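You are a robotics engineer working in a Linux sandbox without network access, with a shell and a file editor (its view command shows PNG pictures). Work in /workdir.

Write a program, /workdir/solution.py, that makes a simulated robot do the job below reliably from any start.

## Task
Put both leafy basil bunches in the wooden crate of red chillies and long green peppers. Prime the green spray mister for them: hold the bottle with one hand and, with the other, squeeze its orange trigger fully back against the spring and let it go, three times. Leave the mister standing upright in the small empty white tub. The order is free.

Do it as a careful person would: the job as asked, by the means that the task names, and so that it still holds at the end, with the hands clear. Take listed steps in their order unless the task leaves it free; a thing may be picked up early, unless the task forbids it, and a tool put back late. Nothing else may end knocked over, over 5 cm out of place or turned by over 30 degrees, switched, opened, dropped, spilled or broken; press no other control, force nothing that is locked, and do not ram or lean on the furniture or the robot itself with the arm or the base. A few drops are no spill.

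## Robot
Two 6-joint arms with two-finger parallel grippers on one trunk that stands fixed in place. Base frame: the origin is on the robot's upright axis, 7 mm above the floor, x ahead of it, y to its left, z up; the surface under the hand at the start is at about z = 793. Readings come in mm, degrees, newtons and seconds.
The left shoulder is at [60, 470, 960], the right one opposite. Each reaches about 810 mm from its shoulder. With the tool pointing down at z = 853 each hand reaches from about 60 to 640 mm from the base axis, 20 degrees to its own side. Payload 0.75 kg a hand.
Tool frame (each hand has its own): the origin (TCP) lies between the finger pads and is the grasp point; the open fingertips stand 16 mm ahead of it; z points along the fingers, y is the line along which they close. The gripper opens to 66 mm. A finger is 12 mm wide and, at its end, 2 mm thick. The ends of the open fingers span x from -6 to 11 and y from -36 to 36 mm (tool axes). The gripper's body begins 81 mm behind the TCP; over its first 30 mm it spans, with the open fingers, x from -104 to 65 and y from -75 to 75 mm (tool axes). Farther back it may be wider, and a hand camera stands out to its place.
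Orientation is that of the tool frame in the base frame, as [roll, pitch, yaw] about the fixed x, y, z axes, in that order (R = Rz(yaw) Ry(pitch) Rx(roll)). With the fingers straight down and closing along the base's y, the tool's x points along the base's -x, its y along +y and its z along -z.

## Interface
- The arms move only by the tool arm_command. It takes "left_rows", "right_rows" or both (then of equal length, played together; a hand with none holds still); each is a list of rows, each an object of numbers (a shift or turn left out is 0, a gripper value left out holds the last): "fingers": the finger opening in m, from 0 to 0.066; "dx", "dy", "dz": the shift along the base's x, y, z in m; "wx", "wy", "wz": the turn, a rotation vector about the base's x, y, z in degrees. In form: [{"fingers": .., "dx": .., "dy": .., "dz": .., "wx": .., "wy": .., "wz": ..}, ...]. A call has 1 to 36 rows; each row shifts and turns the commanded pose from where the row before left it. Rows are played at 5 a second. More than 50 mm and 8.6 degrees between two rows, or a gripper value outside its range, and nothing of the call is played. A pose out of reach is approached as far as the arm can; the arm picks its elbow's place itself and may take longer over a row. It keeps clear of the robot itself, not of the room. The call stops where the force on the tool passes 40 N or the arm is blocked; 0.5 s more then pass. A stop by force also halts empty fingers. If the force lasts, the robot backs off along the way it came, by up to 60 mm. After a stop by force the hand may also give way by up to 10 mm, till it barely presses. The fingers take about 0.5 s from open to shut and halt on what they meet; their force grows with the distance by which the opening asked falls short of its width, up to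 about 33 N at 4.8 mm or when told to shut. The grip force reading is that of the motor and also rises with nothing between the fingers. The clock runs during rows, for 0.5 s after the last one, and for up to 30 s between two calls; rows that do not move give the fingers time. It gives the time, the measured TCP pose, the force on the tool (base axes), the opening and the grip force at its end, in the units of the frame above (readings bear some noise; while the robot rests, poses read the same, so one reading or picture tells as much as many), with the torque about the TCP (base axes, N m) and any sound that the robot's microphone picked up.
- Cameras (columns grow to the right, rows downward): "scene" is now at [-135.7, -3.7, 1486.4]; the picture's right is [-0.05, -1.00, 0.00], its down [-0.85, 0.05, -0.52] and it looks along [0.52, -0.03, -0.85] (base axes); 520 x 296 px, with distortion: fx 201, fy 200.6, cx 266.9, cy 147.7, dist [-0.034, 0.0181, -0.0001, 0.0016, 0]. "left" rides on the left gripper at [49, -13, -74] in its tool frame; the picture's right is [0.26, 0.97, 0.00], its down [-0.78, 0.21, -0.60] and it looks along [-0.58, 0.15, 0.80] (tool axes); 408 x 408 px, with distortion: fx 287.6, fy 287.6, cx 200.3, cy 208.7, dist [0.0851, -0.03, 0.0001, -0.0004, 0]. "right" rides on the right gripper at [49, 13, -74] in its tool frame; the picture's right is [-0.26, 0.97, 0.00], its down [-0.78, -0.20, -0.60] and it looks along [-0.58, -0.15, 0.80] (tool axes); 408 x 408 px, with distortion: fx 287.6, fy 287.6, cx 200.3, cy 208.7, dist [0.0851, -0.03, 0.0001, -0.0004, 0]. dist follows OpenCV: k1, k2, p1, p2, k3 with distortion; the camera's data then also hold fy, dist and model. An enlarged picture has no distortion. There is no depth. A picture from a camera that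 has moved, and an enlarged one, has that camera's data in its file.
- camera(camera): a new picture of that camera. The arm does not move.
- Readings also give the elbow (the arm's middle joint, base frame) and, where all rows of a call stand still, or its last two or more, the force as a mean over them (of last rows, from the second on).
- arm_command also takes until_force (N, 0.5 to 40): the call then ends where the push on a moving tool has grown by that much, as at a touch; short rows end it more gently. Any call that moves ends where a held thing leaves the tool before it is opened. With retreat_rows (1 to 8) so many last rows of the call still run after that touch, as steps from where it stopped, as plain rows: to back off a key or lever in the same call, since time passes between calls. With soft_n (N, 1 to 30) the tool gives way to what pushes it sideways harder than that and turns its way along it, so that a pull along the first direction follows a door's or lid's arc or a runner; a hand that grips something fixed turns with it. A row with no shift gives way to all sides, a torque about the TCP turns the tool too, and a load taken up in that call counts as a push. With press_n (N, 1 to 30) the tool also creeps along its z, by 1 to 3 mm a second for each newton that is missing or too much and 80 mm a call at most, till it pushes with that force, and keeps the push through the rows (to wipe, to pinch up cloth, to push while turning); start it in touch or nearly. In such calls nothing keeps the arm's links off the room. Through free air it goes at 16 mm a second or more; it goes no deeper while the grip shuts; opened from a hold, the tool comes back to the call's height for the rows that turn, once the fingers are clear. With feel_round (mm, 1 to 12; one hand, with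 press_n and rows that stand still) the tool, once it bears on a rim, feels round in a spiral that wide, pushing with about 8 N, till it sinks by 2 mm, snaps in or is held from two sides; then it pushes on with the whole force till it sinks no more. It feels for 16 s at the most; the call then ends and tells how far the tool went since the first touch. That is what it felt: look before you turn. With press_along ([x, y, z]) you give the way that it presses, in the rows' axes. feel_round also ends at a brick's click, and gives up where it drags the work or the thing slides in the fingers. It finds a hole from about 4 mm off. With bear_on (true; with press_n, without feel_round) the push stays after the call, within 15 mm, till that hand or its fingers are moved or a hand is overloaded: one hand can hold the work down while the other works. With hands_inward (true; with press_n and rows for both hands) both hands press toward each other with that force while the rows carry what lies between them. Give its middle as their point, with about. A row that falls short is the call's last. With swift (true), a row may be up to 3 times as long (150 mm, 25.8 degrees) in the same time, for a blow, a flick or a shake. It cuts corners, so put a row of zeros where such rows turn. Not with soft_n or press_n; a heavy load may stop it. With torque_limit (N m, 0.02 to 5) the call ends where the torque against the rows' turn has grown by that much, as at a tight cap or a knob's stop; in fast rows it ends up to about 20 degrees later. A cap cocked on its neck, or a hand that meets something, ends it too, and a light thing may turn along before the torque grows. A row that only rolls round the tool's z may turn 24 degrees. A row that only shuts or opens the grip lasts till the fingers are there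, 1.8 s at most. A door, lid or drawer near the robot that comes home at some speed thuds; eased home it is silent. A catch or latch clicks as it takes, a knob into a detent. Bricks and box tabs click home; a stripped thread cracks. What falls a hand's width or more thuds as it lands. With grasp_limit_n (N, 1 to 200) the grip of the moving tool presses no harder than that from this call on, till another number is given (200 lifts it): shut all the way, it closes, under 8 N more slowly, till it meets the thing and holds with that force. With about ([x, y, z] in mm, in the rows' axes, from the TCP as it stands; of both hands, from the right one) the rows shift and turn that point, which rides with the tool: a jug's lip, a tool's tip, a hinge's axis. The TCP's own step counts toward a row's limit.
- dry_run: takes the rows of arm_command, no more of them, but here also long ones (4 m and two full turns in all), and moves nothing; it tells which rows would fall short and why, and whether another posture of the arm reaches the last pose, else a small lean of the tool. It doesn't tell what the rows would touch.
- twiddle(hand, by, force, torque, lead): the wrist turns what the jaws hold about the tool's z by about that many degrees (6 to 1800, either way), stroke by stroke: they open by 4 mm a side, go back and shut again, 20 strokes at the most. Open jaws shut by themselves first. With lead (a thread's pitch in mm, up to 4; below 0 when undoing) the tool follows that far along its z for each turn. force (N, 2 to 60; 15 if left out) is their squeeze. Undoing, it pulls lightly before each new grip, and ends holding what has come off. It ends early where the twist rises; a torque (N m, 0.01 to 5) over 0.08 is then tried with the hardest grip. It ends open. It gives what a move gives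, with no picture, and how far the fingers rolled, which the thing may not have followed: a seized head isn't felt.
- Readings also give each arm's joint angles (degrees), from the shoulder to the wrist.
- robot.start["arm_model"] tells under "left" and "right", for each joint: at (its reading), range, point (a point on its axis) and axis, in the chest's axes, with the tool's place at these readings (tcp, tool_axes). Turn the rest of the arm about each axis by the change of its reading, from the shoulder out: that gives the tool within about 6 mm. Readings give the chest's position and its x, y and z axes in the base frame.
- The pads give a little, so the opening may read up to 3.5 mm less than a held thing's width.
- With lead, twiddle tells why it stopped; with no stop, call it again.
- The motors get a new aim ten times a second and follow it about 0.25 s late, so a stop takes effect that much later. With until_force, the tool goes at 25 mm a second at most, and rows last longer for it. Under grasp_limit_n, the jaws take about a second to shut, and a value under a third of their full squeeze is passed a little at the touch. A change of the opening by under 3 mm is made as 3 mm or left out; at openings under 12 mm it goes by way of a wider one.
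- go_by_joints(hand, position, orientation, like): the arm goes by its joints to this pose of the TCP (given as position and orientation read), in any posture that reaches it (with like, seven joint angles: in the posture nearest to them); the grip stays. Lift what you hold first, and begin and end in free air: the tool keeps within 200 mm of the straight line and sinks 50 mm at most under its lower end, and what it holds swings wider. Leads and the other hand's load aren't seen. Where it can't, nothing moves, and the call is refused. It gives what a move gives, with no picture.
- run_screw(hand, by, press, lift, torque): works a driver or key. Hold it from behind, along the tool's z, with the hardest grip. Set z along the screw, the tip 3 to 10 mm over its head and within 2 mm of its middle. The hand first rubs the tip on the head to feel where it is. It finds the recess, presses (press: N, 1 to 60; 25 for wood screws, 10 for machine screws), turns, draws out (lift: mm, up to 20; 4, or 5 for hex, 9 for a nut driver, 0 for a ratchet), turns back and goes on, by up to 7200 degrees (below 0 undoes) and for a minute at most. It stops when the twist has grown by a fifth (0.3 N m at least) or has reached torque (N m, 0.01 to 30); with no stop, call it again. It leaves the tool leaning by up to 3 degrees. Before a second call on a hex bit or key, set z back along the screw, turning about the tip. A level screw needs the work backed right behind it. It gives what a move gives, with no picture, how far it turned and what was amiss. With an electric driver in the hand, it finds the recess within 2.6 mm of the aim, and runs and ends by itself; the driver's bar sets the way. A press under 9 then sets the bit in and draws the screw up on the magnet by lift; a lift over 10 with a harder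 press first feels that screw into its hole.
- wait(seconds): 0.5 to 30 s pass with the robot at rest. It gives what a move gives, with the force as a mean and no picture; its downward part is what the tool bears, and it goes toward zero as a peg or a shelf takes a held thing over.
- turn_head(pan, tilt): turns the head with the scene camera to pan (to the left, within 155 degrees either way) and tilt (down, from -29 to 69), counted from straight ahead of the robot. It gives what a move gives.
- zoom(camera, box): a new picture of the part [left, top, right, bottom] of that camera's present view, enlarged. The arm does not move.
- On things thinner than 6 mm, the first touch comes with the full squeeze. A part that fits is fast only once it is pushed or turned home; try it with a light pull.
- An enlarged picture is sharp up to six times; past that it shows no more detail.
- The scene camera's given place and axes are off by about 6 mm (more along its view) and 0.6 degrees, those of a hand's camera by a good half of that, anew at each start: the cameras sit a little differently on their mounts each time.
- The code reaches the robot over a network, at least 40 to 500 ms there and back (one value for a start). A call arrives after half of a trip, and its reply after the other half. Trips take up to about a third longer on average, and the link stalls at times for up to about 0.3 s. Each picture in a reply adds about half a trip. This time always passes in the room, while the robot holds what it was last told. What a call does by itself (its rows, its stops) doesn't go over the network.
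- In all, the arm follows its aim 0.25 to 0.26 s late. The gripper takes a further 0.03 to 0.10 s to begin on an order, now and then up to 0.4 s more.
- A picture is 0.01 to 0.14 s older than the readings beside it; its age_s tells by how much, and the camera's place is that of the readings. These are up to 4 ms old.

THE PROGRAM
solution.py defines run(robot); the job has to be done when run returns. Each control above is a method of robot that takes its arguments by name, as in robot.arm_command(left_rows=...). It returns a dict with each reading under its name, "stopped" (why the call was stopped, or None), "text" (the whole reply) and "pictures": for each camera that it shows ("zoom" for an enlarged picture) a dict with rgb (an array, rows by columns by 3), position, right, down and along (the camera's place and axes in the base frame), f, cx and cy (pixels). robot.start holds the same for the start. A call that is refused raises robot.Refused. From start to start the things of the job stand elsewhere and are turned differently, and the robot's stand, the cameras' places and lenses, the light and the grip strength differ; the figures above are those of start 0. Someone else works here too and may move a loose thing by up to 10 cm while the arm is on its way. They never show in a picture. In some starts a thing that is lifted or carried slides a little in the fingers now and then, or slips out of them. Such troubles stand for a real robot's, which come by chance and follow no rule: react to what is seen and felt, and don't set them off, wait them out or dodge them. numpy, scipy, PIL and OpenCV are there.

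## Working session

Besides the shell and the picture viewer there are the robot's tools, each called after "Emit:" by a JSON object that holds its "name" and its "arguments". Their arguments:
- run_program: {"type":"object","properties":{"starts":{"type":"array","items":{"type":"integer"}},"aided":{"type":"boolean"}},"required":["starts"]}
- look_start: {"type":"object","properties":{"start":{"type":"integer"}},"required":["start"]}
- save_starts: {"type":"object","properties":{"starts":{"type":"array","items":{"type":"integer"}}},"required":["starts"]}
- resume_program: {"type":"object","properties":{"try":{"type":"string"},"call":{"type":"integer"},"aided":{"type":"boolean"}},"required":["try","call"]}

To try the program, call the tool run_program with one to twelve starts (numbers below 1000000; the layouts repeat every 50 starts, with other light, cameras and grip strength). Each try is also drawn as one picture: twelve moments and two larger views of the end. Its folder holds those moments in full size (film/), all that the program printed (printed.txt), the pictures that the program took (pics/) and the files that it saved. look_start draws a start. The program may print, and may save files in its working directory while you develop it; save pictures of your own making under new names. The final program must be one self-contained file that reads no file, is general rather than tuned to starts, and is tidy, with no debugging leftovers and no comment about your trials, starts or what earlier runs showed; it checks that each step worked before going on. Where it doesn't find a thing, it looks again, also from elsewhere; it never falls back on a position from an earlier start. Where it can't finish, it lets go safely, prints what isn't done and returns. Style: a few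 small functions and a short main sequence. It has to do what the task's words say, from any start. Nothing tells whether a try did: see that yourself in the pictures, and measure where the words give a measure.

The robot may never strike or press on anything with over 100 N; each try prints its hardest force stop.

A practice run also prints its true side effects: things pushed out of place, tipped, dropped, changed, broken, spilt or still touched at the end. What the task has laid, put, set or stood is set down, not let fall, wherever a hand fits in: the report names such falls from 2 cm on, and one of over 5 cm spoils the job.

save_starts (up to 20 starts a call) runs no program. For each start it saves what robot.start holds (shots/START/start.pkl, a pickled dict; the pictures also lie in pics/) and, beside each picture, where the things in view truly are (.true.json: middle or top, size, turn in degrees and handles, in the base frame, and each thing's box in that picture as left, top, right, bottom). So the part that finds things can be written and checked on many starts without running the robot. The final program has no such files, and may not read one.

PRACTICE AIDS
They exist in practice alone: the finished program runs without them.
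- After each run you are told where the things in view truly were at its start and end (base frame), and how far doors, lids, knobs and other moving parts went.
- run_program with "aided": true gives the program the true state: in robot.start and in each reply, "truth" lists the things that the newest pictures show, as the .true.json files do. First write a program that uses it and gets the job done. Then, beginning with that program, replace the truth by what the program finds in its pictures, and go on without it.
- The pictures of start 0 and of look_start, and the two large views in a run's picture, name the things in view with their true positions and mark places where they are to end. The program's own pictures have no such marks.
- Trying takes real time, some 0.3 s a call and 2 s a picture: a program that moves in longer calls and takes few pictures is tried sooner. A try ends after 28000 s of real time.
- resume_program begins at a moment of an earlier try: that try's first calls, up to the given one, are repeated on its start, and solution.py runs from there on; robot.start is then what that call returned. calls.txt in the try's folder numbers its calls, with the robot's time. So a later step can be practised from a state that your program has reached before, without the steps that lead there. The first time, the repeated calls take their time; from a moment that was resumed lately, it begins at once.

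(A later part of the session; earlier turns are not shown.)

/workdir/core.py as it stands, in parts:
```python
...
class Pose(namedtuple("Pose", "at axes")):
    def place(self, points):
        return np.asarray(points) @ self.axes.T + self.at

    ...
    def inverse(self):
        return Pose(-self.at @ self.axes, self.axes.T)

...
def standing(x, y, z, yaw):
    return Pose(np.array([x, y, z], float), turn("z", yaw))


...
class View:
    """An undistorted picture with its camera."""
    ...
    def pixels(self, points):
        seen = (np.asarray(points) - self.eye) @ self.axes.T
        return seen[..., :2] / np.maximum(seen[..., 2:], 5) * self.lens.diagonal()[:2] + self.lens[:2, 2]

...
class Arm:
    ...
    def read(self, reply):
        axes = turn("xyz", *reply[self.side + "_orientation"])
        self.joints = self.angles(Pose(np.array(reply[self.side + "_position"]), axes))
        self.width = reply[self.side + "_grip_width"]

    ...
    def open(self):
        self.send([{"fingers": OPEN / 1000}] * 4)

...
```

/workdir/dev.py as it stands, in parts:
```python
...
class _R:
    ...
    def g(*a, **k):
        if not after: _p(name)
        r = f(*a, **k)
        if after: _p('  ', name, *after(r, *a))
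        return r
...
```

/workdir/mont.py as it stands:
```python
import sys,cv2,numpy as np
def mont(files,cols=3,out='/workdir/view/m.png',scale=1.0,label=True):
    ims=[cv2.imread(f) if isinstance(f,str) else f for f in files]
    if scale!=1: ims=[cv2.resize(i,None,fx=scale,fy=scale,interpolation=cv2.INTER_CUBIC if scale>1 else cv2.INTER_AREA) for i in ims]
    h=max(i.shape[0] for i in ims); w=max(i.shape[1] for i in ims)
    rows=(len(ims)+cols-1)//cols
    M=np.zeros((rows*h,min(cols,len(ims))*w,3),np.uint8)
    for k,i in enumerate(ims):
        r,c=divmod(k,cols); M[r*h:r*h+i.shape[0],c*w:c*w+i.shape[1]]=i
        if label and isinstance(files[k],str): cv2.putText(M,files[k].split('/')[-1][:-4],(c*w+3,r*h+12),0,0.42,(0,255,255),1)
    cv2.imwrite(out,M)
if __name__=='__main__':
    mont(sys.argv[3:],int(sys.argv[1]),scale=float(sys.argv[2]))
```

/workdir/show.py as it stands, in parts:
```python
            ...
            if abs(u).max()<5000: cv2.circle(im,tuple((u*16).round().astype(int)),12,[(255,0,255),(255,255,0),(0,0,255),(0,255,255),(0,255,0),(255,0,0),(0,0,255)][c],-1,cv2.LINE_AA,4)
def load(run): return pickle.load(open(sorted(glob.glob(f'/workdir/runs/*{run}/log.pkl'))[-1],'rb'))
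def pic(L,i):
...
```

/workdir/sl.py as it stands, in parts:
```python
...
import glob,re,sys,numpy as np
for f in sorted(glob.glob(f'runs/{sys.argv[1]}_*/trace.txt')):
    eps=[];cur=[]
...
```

```bash
cd /workdir && python3 - <<'E'
from show import *
ims=[]
for r,i in (('020_start3',19),('020_start3',20),('020_start3',28),('020_start14',29),('020_start14',38),('020_start14',48),('020_start14',59),('020_start14',61)):
    L=load(r); ims.append(np.ascontiguousarray(L['views'][i][2]['rgb'][...,::-1]))
cv2.imwrite('view/m.png',np.vstack([np.hstack(ims[:4]),np.hstack(ims[4:])]))
E
```

```text
(no output)
```

View /workdir/view/m.png

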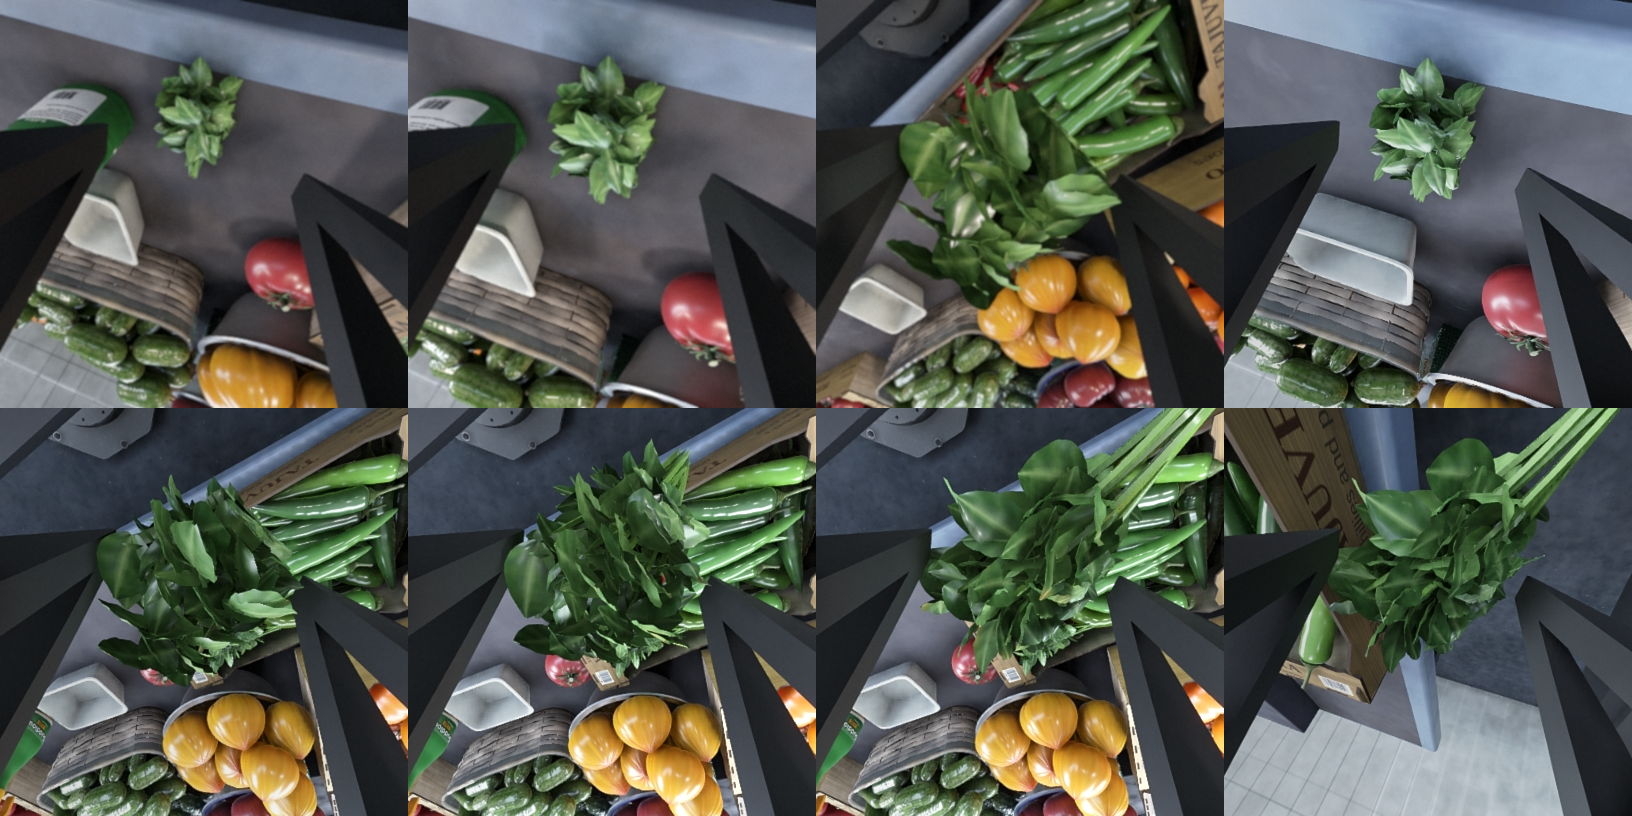

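```bash
cd /workdir
cat > exp_free.py <<'E'
import numpy as np
def run(robot):
    def do(rows, **k):
        r = robot.arm_command(left_rows=rows, **k); return r
    def show(tag, r):
        p = np.array(r['left_position'])
        for t in r['truth']:
            if t['name'] == 'basil bunch' and t['size'][0] == 112:
                print(tag, p.round(), (t['centre'] - p).round(), t['yaw'], t['tilt'], r['left_grip_width'], r['stopped']); return t['centre'][2] - p[2]
        print(tag, p, 'unseen')
    moves = MOVES
    for name, rows in moves:
        show(name, do(rows))
        d = show(' up', do([{'dz': .012}] * 7))
        if d is not None and d < -40: break
        show(' down', do([{'dz': -.012}] * 7))
E
cat exp_free.py > solution.py; cat >> solution.py <<'E'
MOVES=[('none',[{}]),('side',[{'dx':.005}]*4+[{'dx':-.005}]*8+[{'dx':.005}]*4),('twist',[{'wz':6}]*5+[{'wz':-6}]*10+[{'wz':6}]*5),('along+',[{'dy':.008}]*5),('along-',[{'dy':-.008}]*8)]
E
```

```text
(no output)
```

Emit:
{"name": "resume_program", "arguments": {"try": "020_start3", "call": 88, "aided": true}}

```text
start 3: the program ran to its end; ended at 191 s after 5 calls; force stops 0; side effects: yellow tomato was pushed out of place; yellow tomato was pushed out of place; yellow tomato was pushed out of place; picture: runs/021_start3/film.png
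truly, at the start (base frame, mm): basil bunch middle [340.0, 2.0, 829.0], turned 5.0 degrees; chilli crate middle [372.0, 254.0, 834.0], turned -85.0 degrees; basil bunch middle [348.0, -87.0, 821.0], turned 5.0 degrees; water mister middle [374.0, -199.0, 905.0], turned 110.0 degrees; water mister trigger middle [384.0, -227.0, 973.0], turned to -0.0 degrees (shut 0.0, open 20.0); small serving tub top [507.0, -192.0, 796.0], turned 8.0 degrees; red chilli middle [334.0, 140.0, 805.0], turned 10.0 degrees; red chilli middle [282.0, 175.0, 804.0], turned 103.0 degrees; red chilli middle [298.0, 178.0, 806.0], turned 112.0 degrees; red chilli middle [357.0, 173.0, 805.0], turned -173.0 degrees; red chilli middle [384.0, 148.0, 821.0], turned -170.0 degrees; red chilli middle [366.0, 156.0, 808.0], turned -164.0 degrees; long green pepper middle [334.0, 270.0, 844.0], turned 89.0 degrees; red chilli middle [381.0, 186.0, 821.0], turned -165.0 degrees; red chilli middle [378.0, 122.0, 803.0], turned -13.0 degrees; long green pepper middle [370.0, 284.0, 863.0], turned 104.0 degrees
truly, at the end (base frame, mm): basil bunch middle [431.0, 166.0, 864.0], turned 90.0 degrees; chilli crate middle [365.0, 251.0, 834.0], turned -87.0 degrees; basil bunch middle [330.0, 166.0, 860.0], turned 125.0 degrees; water mister middle [374.0, -199.0, 905.0], turned 110.0 degrees; water mister trigger middle [384.0, -227.0, 973.0], turned to -0.0 degrees (shut 0.0, open 20.0); small serving tub top [507.0, -192.0, 796.0], turned 8.0 degrees; red chilli middle [360.0, 137.0, 822.0], turned -157.0 degrees; red chilli middle [375.0, 182.0, 819.0], turned -166.0 degrees; red chilli middle [350.0, 169.0, 805.0], turned -175.0 degrees; red chilli middle [358.0, 152.0, 807.0], turned -167.0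 degrees; long green pepper middle [334.0, 265.0, 845.0], turned 93.0 degrees; long green pepper middle [365.0, 276.0, 862.0], turned 106.0 degrees; red chilli middle [325.0, 136.0, 806.0], turned 8.0 degrees; red chilli middle [386.0, 212.0, 818.0], turned -177.0 degrees; red chilli middle [405.0, 176.0, 808.0], turned 171.0 degrees; red chilli middle [290.0, 176.0, 806.0], turned 111.0 degrees
truly, parts that move: water mister trigger turns from 0 (shut) to 20 (open) degrees: -0 at the start, -0 to -0 on the way, -0 at the end
none [344. 155. 877.] [ -8.  25. -12.] 131.0 46 66.0 None
 up [341. 159. 937.] [ -9.  25. -10.] 130.0 45 66.0 None
 down [343. 156. 875.] [ -9.  24. -11.] 130.0 45 66.0 None
side [340. 160. 868.] [-10.   8.  -8.] 126.0 10 66.0 None
 up [342. 159. 938.] [-12.   7. -78.] 125.0 8 66.0 None
```

Emit:
{"name": "resume_program", "arguments": {"try": "020_start14", "call": 107, "aided": true}}

```text
start 14: the program ran to its end; ended at 185 s after 2 calls; force stops 0; side effects: yellow tomato was pushed out of place; yellow tomato was pushed out of place; picture: runs/022_start14/film.png
truly, at the start (base frame, mm): basil bunch middle [375.0, 9.0, 846.0], turned -5.0 degrees; chilli crate middle [449.0, 253.0, 851.0], turned -95.0 degrees; basil bunch middle [367.0, -80.0, 838.0], turned -5.0 degrees; water mister middle [506.0, -288.0, 922.0], turned 160.0 degrees; small serving tub top [502.0, -154.0, 813.0], turned -95.0 degrees; red chilli middle [364.0, 190.0, 822.0], turned 102.0 degrees; red chilli middle [421.0, 175.0, 822.0], turned 177.0 degrees; red chilli middle [427.0, 157.0, 825.0], turned -174.0 degrees; red chilli middle [443.0, 146.0, 838.0], turned -180.0 degrees; red chilli middle [446.0, 184.0, 838.0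], turned -175.0 degrees; long green pepper middle [414.0, 274.0, 861.0], turned 80.0 degrees; small serving tub middle [502.0, -154.0, 837.0], turned -95.0 degrees; long green pepper middle [375.0, 321.0, 878.0], turned -114.0 degrees; red chilli middle [486.0, 127.0, 823.0], turned 168.0 degrees; long green pepper middle [355.0, 294.0, 836.0], turned 84.0 degrees; long green pepper middle [452.0, 283.0, 880.0], turned 94.0 degrees
truly, at the end (base frame, mm): basil bunch middle [503.0, 163.0, 891.0], turned 83.0 degrees; chilli crate middle [449.0, 253.0, 851.0], turned -95.0 degrees; basil bunch middle [386.0, 192.0, 874.0], turned 135.0 degrees; water mister middle [506.0, -288.0, 922.0], turned 160.0 degrees; small serving tub top [502.0, -154.0, 813.0], turned -95.0 degrees; red chilli middle [439.0, 147.0, 838.0], turned -177.0 degrees; red chilli middle [448.0, 184.0, 836.0], turned -175.0 degrees; red chilli middle [422.0, 175.0, 821.0], turned 177.0 degrees; red chilli middle [428.0, 156.0, 824.0], turned -174.0 degrees; long green pepper middle [417.0, 273.0, 861.0], turned 80.0 degrees; red chilli middle [364.0, 190.0, 822.0], turned 102.0 degrees; red chilli middle [464.0, 211.0, 835.0], turned 176.0 degrees; long green pepper middle [452.0, 280.0, 879.0], turned 92.0 degrees; red chilli middle [478.0, 174.0, 825.0], turned 164.0 degrees; red chilli middle [437.0, 205.0, 819.0], turned -179.0 degrees; red chilli middle [494.0, 175.0, 854.0], turned -167.0 degrees
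none [406. 168. 887.] [-5. 20. -5.] 121.0 43 65.9 None
 up [404. 170. 947.] [-18.  22. -73.] 135.0 54 65.5 None
```

```bash
cd /workdir && python3 - <<'E'
from show import *
ims=[]
for r,ids in (('020_start3',(1,9,13,17,21)),('020_start14',(1,9,20,31,41))):
    L=load(r)
    for i in ids:
        im=L['views'][i][2]['rgb'][...,::-1]; h,w=im.shape[:2]
        im=cv2.resize(im[0:int(h*.6),int(w*.27):int(w*.65)],(320,290)); cv2.putText(im,f'{r[-7:]} v{i}',(3,14),0,.5,(0,255,255),1); ims.append(im)
cv2.imwrite('view/m.png',np.vstack([np.hstack(ims[:5]),np.hstack(ims[5:])]))
E
```

```text
(no output)
```

View /workdir/view/m.png

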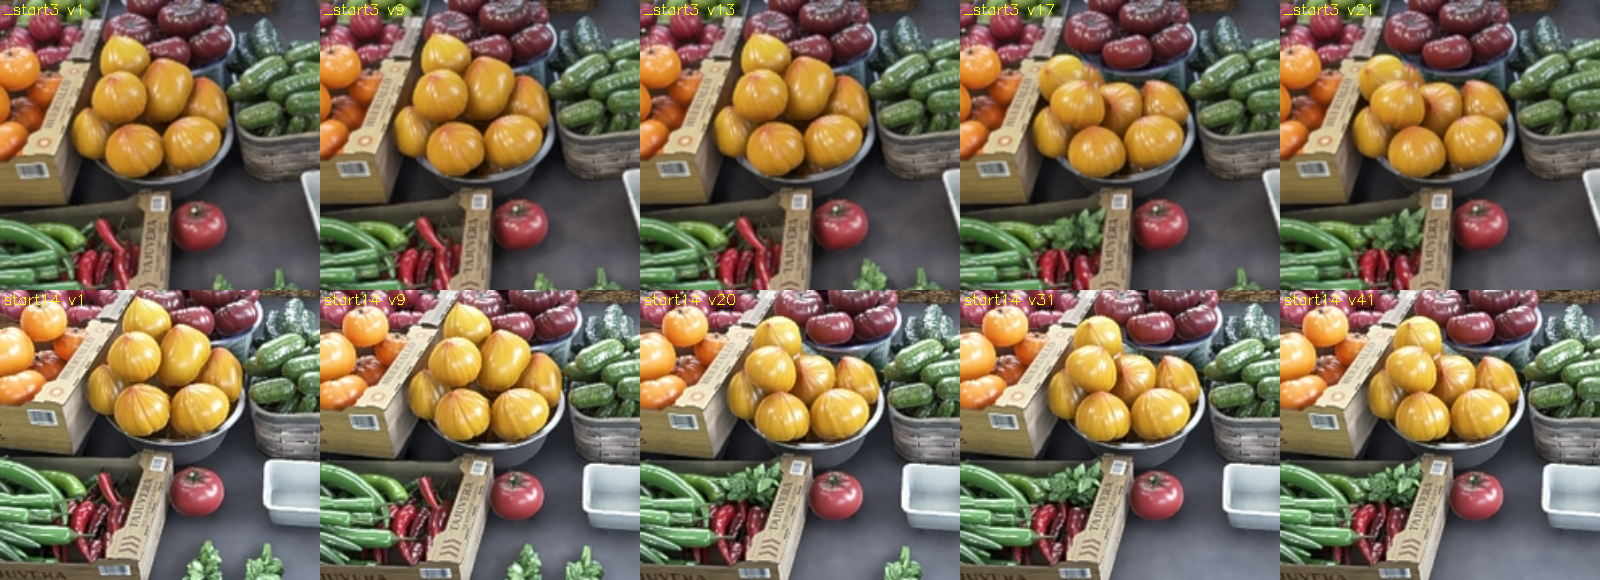

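```bash
cd /workdir && python3 - <<'E'
import json,glob
from core import *
np.set_printoptions(precision=0,suppress=True,linewidth=200)
def things(s):
    out={}
    for f in glob.glob(f'shots/{s}/pics/*.true.json'):
        for k,v in json.load(open(f)).items():
            if isinstance(v,list):
                for t in v:
                    if isinstance(t,dict) and 'centre' in t: out[t['name'],tuple(t['centre'])]=t
    return list(out.values())
for s in (3,14):
    T=things(s); c=[t for t in T if t['name']=='chilli crate'][0]
    C=standing(*c['centre'][:2],c['foot_top_z'][0],c['yaw']+93)
    print(s,C.at,C.yaw)
    for t in T:
        p=C.inverse().place(t['centre'])
        if p[0]>100 and p[0]<340 and -700<p[1]<150 and 'cucumber'!=t['name'] and (s==3 or 'yellow' in t['name']): print('  ',t['name'],p,t['size'],np.array(t['foot_top_z'])-C.at[2],round(t['yaw']-C.yaw),t['tilt'])
E
```

```text
3 [372. 254. 793.] 8.0
14 [449. 253. 810.] -2.0
```

```bash
cd /workdir && cat > chg.py <<'E'
"""chg.py NNN.. : change of the bowl region between successive whole-table views, with the place of the left hand's openings"""
import sys,glob,re
from show import *
np.set_printoptions(precision=0,suppress=True,linewidth=200)
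for n in sys.argv[1:]:
  for d in sorted(glob.glob(f'runs/{n}_*')):
    try: L=pickle.load(open(d+'/log.pkl','rb'))
    except Exception: continue
    T=L['views'][1][3]; c=T['chilli crate']; C=standing(*c['centre'][:2],c['foot_top_z'][0],c['yaw']+93)
    ids=sorted({f[0] for f in L['fits'] if f[1]=='crate' and L['views'][f[0]][1]=='scene'})
    x,y=np.meshgrid(np.arange(150,330,3),np.arange(-260,-80,3)); P=C.place(np.dstack([x,y,0*x+150])); prev=None; o=[]
    for i in ids:
        v=View(L['views'][i][2]); g=cv2.remap(cv2.GaussianBlur(v.rgb.astype(np.float32),(0,0),1.5),v.pixels(P).astype(np.float32),None,1); g/=g.mean()
        if prev is not None: o.append('%.0f'%(100*abs(g-prev).mean()))
        prev=g
    op=[C.inverse().place(np.array(m.replace('.','').split(),float)) for m in re.findall(r'open left \[(.*?)\]',open(d+'/trace.txt').read())]
    c2=L['views'][-1][3]['chilli crate']
    print(d[5:],' '.join(o),*[p for p in op if abs(p[1])<150][:2],'crate',np.subtract(c2['centre'],c['centre'])[:2])
E
python3 chg.py 019 020
```

```text
019_start1 2 1 1 1 1 1 1 [ 46. -82.  80.] [-50. -76.  81.] crate [0. 0.]
019_start19 2 0 0 0 0 0 0 [ 46. -89.  82.] [-46. -90.  81.] crate [0. 0.]
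019_start20 1 0 0 0 0 0 0 1 [ 55. -56.  77.] [-37. -58.  75.] crate [0. 0.]
019_start23 2 0 0 0 0 0 0 0 0 [ 33. -81.  85.] crate [0. 1.]
019_start24 1 0 0 0 0 0 [ 47. -81.  79.] [-46. -79.  80.] crate [0. 0.]
019_start33 2 0 0 0 0 0 0 0 [ 44. -83.  77.] [-51. -84.  75.] crate [0. 0.]
019_start39 2 0 0 1 1 1 [ 57. -69.  79.] crate [0. 0.]
019_start9 2 0 0 0 0 0 0 [ 56. -76.  76.] [-37. -75.  72.] crate [0. 0.]
020_start14 1 31 1 1 1 2 2 1 1 2 [ 52. -87.  75.] [-41. -84.  78.] crate [ 1. -1.]
020_start16 2 1 1 1 0 1 1 1 1 [ 49. -62.  79.] [-41. -63.  75.] crate [0. 0.]
020_start21 2 1 1 1 1 2 1 [ 58. -75.  77.] [-35. -73.  78.] crate [0. 0.]
020_start23 2 0 0 0 0 0 1 [ 35. -81.  87.] [-57. -80.  83.] crate [ 0. -2.]
020_start27 1 1 1 1 1 1 [ 51. -68.  79.] crate [0. 0.]
020_start29 1 0 0 0 0 0 0 [ 59. -59.  74.] [-35. -56.  73.] crate [0. 0.]
020_start3 2 0 30 0 1 0 0 0 [ 48. -91.  84.] [-43. -91.  83.] crate [-3.  0.]
020_start34 1 1 2 1 1 1 1 [ 47. -81.  80.] [-43. -82.  81.] crate [0. 0.]
020_start36 2 1 1 1 1 1 1 [ 48. -70.  77.] [-45. -69.  76.] crate [0. 0.]
020_start7 2 0 0 0 0 0 0 [ 58. -80.  85.] crate [ 1. -1.]
```

```bash
cd /workdir && python3 - <<'E'
import json,glob,collections
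c=collections.Counter()
for f in glob.glob(f'shots/*/pics/*.true.json'):
    for k,v in json.load(open(f)).items():
        if isinstance(v,list):
            for t in v:
                if isinstance(t,dict): c[t['name']]+=1
print(c)
E
grep -l "yellow" -r runs/*/printed.txt runs/*/trace.txt | head -3; ls runs/020_start3/film | head -20; sed -n 60,66p runs/020_start3/calls.txt
```

```text
Counter({'red chilli': 690, 'basil bunch': 240, 'small serving tub': 165, 'long green pepper': 150, 'chilli crate': 120, 'water mister': 120, 'water mister trigger': 105, 'yellow plum tomato': 93, 'yellow oxheart tomato': 81, 'pickling cucumber': 60, 'pink beef tomato': 57, 'orange tomato': 36, 'small tomato punnet': 3})
00_0s.png
01_18s.png
02_42s.png
03_75s.png
04_104s.png
05_131s.png
06_166s.png
07_198s.png
08_259s.png
09_336s.png
10_416s.png
11_506s.png
60 121.4 s arm_command
61 124.1 s arm_command
62 129.0 s arm_command
63 131.3 s arm_command
64 133.9 s arm_command
65 135.2 s arm_command
66 136.7 s arm_command
```

```bash
cd /workdir && python3 - <<'E'
import json,glob,collections
from core import *
np.set_printoptions(precision=0,suppress=True,linewidth=200)
def things(s):
    out={}
    for f in glob.glob(f'shots/{s}/pics/*.true.json'):
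        for k,v in json.load(open(f)).items():
            if isinstance(v,list):
                for t in v:
                    if isinstance(t,dict) and 'centre' in t: out[t['name'],tuple(t['centre'])]=t
    return list(out.values())
A=[]
for s in range(40):
    T=things(s); c=[t for t in T if t['name']=='chilli crate'][0]
    C=standing(*c['centre'][:2],c['foot_top_z'][0],c['yaw']+93)
    for t in T:
        if 'tomato' in t['name'] or 'cucumber' in t['name']:
            p=C.inverse().place(t['centre'])
            for a in A:
                if a[0]==t['name'] and np.linalg.norm(a[1][0]-p)<15: a[1].append(p); break
            else: A.append((t['name'],[p],t['size'],t['foot_top_z'][1]-C.at[2]))
for a in sorted(A,key=lambda a:a[0]): print(a[0],len(a[1]),np.mean(a[1],0),np.std(a[1],0),a[2],a[3])
E
```

```text
orange tomato 6 [182. 155. 109.] [1. 1. 0.] [68.0, 73.0, 75.0] 164.0
orange tomato 3 [252. 106. 156.] [0. 1. 0.] [105.0, 106.0, 75.0] 217.0
orange tomato 3 [194.  73. 123.] [0. 1. 0.] [96.0, 96.0, 64.0] 186.0
pickling cucumber 6 [ 203. -431.  149.] [3. 2. 0.] [87.0, 38.0, 37.0] 171.0
pickling cucumber 3 [ 217. -509.  130.] [3. 1. 0.] [77.0, 26.0, 26.0] 151.0
pickling cucumber 2 [ 213. -518.  101.] [0. 0. 0.] [89.0, 35.0, 33.0] 121.0
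pickling cucumber 4 [ 203. -431.  104.] [2. 1. 0.] [57.0, 36.0, 35.0] 135.0
pickling cucumber 2 [ 247. -499.  139.] [1. 1. 0.] [79.0, 39.0, 37.0] 163.0
pickling cucumber 1 [ 236. -593.   96.] [0. 0. 0.] [101.0, 35.0, 35.0] 139.0
pickling cucumber 2 [ 195. -402.  101.] [3. 2. 0.] [64.0, 24.0, 25.0] 136.0
pink beef tomato 19 [  69. -226.   36.] [1. 1. 0.] [90.0, 83.0, 75.0] 78.0
small tomato punnet 1 [301. 213. 105.] [0. 0. 0.] [128.0, 111.0, 85.0] 148.0
yellow oxheart tomato 21 [ 147. -137.  138.] [1. 1. 0.] [89.0, 86.0, 75.0] 187.0
yellow oxheart tomato 6 [ 167. -226.  124.] [1. 1. 0.] [99.0, 89.0, 73.0] 186.0
yellow plum tomato 6 [279. 259. 130.] [1. 1. 0.] [39.0, 37.0, 44.0] 157.0
yellow plum tomato 6 [274. 188. 128.] [1. 1. 0.] [46.0, 45.0, 54.0] 165.0
yellow plum tomato 5 [284. 255.  87.] [1. 1. 0.] [39.0, 37.0, 43.0] 115.0
yellow plum tomato 4 [270. 215.  85.] [1. 1. 0.] [35.0, 33.0, 39.0] 114.0
yellow plum tomato 3 [293. 224. 110.] [1. 1. 0.] [39.0, 45.0, 46.0] 143.0
yellow plum tomato 5 [310. 232. 150.] [1. 1. 0.] [53.0, 47.0, 55.0] 188.0
yellow plum tomato 1 [317. 165. 151.] [0. 0. 0.] [38.0, 42.0, 46.0] 187.0
yellow plum tomato 1 [274. 179.  85.] [0. 0. 0.] [35.0, 33.0, 39.0] 110.0
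```

```bash
cd /workdir && python3 -c "
import cv2
a=cv2.imread('runs/020_start3/film/05_131s.png'); print(a.shape); h,w=a.shape[:2]
cv2.imwrite('view/m.png',cv2.resize(a[int(h*.15):int(h*.7),int(w*.25):int(w*.65)],None,fx=4,fy=4,interpolation=cv2.INTER_CUBIC))"
```

```text
(400, 640, 3)
```

View /workdir/view/m.png

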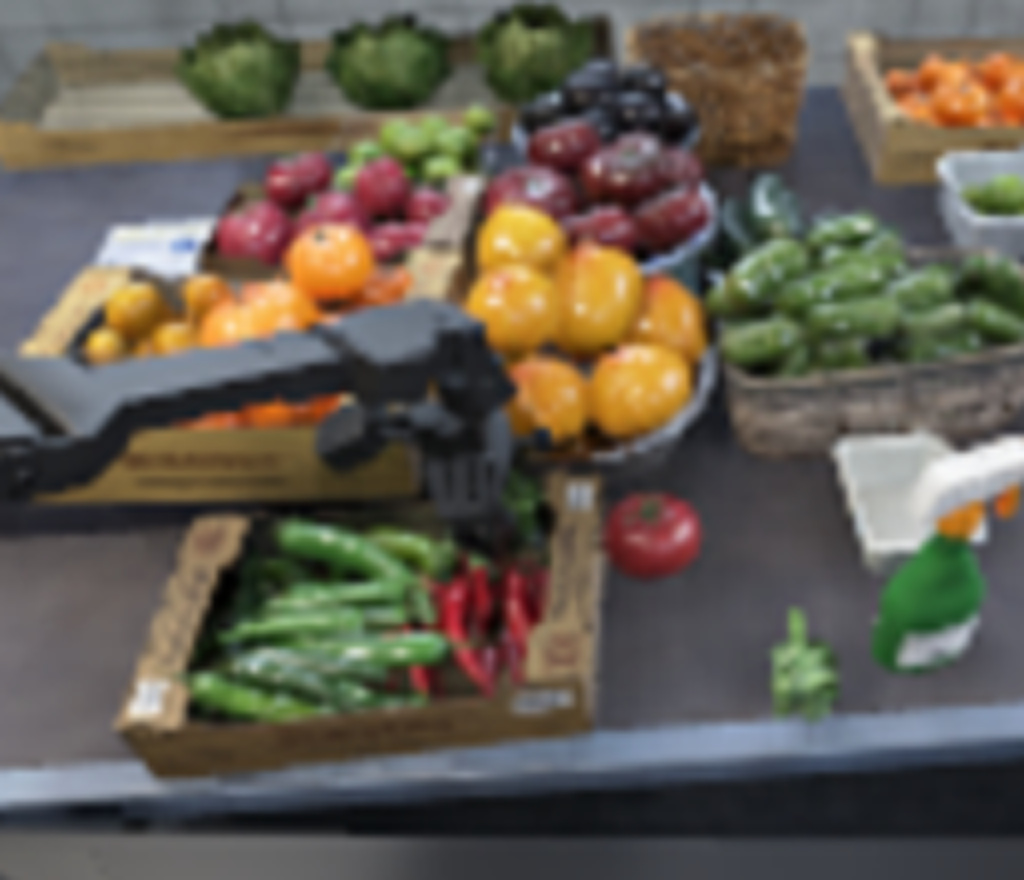

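```bash
cd /workdir
cat exp_free.py > solution.py; cat >> solution.py <<'E'
MOVES=[('open',[{'fingers':.066}]*4),('twist',[{'wz':6}]*5+[{'wz':-6}]*10+[{'wz':6}]*5)]
E
```

```text
(no output)
```

Emit:
{"name": "resume_program", "arguments": {"try": "020_start3", "call": 86, "aided": true}}

```text
start 3: the program ran to its end; ended at 178 s after 2 calls; force stops 0; side effects: yellow tomato was pushed out of place; yellow tomato was pushed out of place; yellow tomato was pushed out of place; basil bunch was let fall 5 cm into its place; picture: runs/023_start3/film.png
truly, at the start (base frame, mm): basil bunch middle [340.0, 2.0, 829.0], turned 5.0 degrees; chilli crate middle [372.0, 254.0, 834.0], turned -85.0 degrees; basil bunch middle [348.0, -87.0, 821.0], turned 5.0 degrees; water mister middle [374.0, -199.0, 905.0], turned 110.0 degrees; water mister trigger middle [384.0, -227.0, 973.0], turned to -0.0 degrees (shut 0.0, open 20.0); small serving tub top [507.0, -192.0, 796.0], turned 8.0 degrees; red chilli middle [334.0, 140.0, 805.0], turned 10.0 degrees; red chilli middle [282.0, 175.0, 804.0], turned 103.0 degrees; red chilli middle [298.0, 178.0, 806.0], turned 112.0 degrees; red chilli middle [357.0, 173.0, 805.0], turned -173.0 degrees; red chilli middle [384.0, 148.0, 821.0], turned -170.0 degrees; red chilli middle [366.0, 156.0, 808.0], turned -164.0 degrees; long green pepper middle [334.0, 270.0, 844.0], turned 89.0 degrees; red chilli middle [381.0, 186.0, 821.0], turned -165.0 degrees; red chilli middle [378.0, 122.0, 803.0], turned -13.0 degrees; long green pepper middle [370.0, 284.0, 863.0], turned 104.0 degrees
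truly, at the end (base frame, mm): basil bunch middle [439.0, 171.0, 864.0], turned 92.0 degrees; chilli crate middle [372.0, 254.0, 834.0], turned -85.0 degrees; basil bunch middle [323.0, 177.0, 858.0], turned 150.0 degrees; water mister middle [374.0, -199.0, 905.0], turned 110.0 degrees; water mister trigger middle [384.0, -227.0, 973.0], turned to -0.0 degrees (shut 0.0, open 20.0); small serving tub top [507.0, -192.0, 796.0], turned 8.0 degrees; red chilli middle [370.0, 141.0, 822.0], turned -155.0 degrees; long green pepper middle [368.0, 281.0, 862.0], turned 102.0 degrees; red chilli middle [381.0, 186.0, 820.0], turned -164.0 degrees; long green pepper middle [335.0, 268.0, 844.0], turned 89.0 degrees; red chilli middle [357.0, 173.0, 804.0], turned -173.0 degrees; red chilli middle [367.0, 156.0, 807.0], turned -165.0 degrees; red chilli middle [334.0, 139.0, 805.0], turned 10.0 degrees; long green pepper middle [336.0, 307.0, 867.0], turned 100.0 degrees; long green pepper middle [357.0, 282.0, 847.0], turned 89.0 degrees; red chilli middle [422.0, 200.0, 826.0], turned -151.0 degrees
truly, parts that move: water mister trigger turns from 0 (shut) to 20 (open) degrees: -0 at the start, -0 to -0 on the way, -0 at the end
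open [344. 152. 931.] [-21.  25. -73.] 150.0 56 66.0 None
 up [ 345.  151. 1010.] [ -22.   26. -152.] 150.0 56 66.0 None
```

Emit:
{"name": "resume_program", "arguments": {"try": "020_start3", "call": 88, "aided": true}}

```text
start 3: the program ran to its end; ended at 195 s after 6 calls; force stops 0; side effects: yellow tomato was pushed out of place; yellow tomato was pushed out of place; yellow tomato was pushed out of place; basil is still touched; picture: runs/024_start3/film.png
truly, at the start (base frame, mm): basil bunch middle [340.0, 2.0, 829.0], turned 5.0 degrees; chilli crate middle [372.0, 254.0, 834.0], turned -85.0 degrees; basil bunch middle [348.0, -87.0, 821.0], turned 5.0 degrees; water mister middle [374.0, -199.0, 905.0], turned 110.0 degrees; water mister trigger middle [384.0, -227.0, 973.0], turned to -0.0 degrees (shut 0.0, open 20.0); small serving tub top [507.0, -192.0, 796.0], turned 8.0 degrees; red chilli middle [334.0, 140.0, 805.0], turned 10.0 degrees; red chilli middle [282.0, 175.0, 804.0], turned 103.0 degrees; red chilli middle [298.0, 178.0, 806.0], turned 112.0 degrees; red chilli middle [357.0, 173.0, 805.0], turned -173.0 degrees; red chilli middle [384.0, 148.0, 821.0], turned -170.0 degrees; red chilli middle [366.0, 156.0, 808.0], turned -164.0 degrees; long green pepper middle [334.0, 270.0, 844.0], turned 89.0 degrees; red chilli middle [381.0, 186.0, 821.0], turned -165.0 degrees; red chilli middle [378.0, 122.0, 803.0], turned -13.0 degrees; long green pepper middle [370.0, 284.0, 863.0], turned 104.0 degrees
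truly, at the end (base frame, mm): basil bunch middle [440.0, 171.0, 864.0], turned 92.0 degrees; chilli crate middle [372.0, 254.0, 834.0], turned -85.0 degrees; basil bunch middle [342.0, 178.0, 865.0], turned 128.0 degrees; water mister middle [374.0, -199.0, 905.0], turned 110.0 degrees; water mister trigger middle [384.0, -227.0, 973.0], turned to -0.0 degrees (shut 0.0, open 20.0); small serving tub top [507.0, -192.0, 796.0], turned 8.0 degrees; red chilli middle [369.0, 141.0, 822.0], turned -155.0 degrees; red chilli middle [358.0, 172.0, 805.0], turned -174.0 degrees; red chilli middle [367.0, 155.0, 807.0], turned -166.0 degrees; red chilli middle [334.0, 139.0, 805.0], turned 10.0 degrees; red chilli middle [384.0, 186.0, 819.0], turned -165.0 degrees; red chilli middle [298.0, 177.0, 806.0], turned 112.0 degrees; red chilli middle [378.0, 120.0, 803.0], turned -13.0 degrees; red chilli middle [414.0, 181.0, 808.0], turned 173.0 degrees; red chilli middle [369.0, 206.0, 804.0], turned -169.0 degrees; red chilli middle [282.0, 174.0, 804.0], turned 103.0 degrees
truly, parts that move: water mister trigger turns from 0 (shut) to 20 (open) degrees: -0 at the start, -0 to -0 on the way, -0 at the end
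open [344. 155. 877.] [ -8.  25. -12.] 131.0 46 66.0 None
 up [341. 159. 937.] [ -9.  25. -11.] 131.0 45 66.0 None
 down [343. 156. 875.] [ -7.  23. -12.] 129.0 48 66.0 None
twist [344. 159. 870.] [-2. 21. -8.] 128.0 61 66.0 None
 up [343. 160. 938.] [-3. 21. -7.] 128.0 61 66.0 None
 down [344. 157. 873.] [-2. 21. -8.] 128.0 61 66.0 None
```

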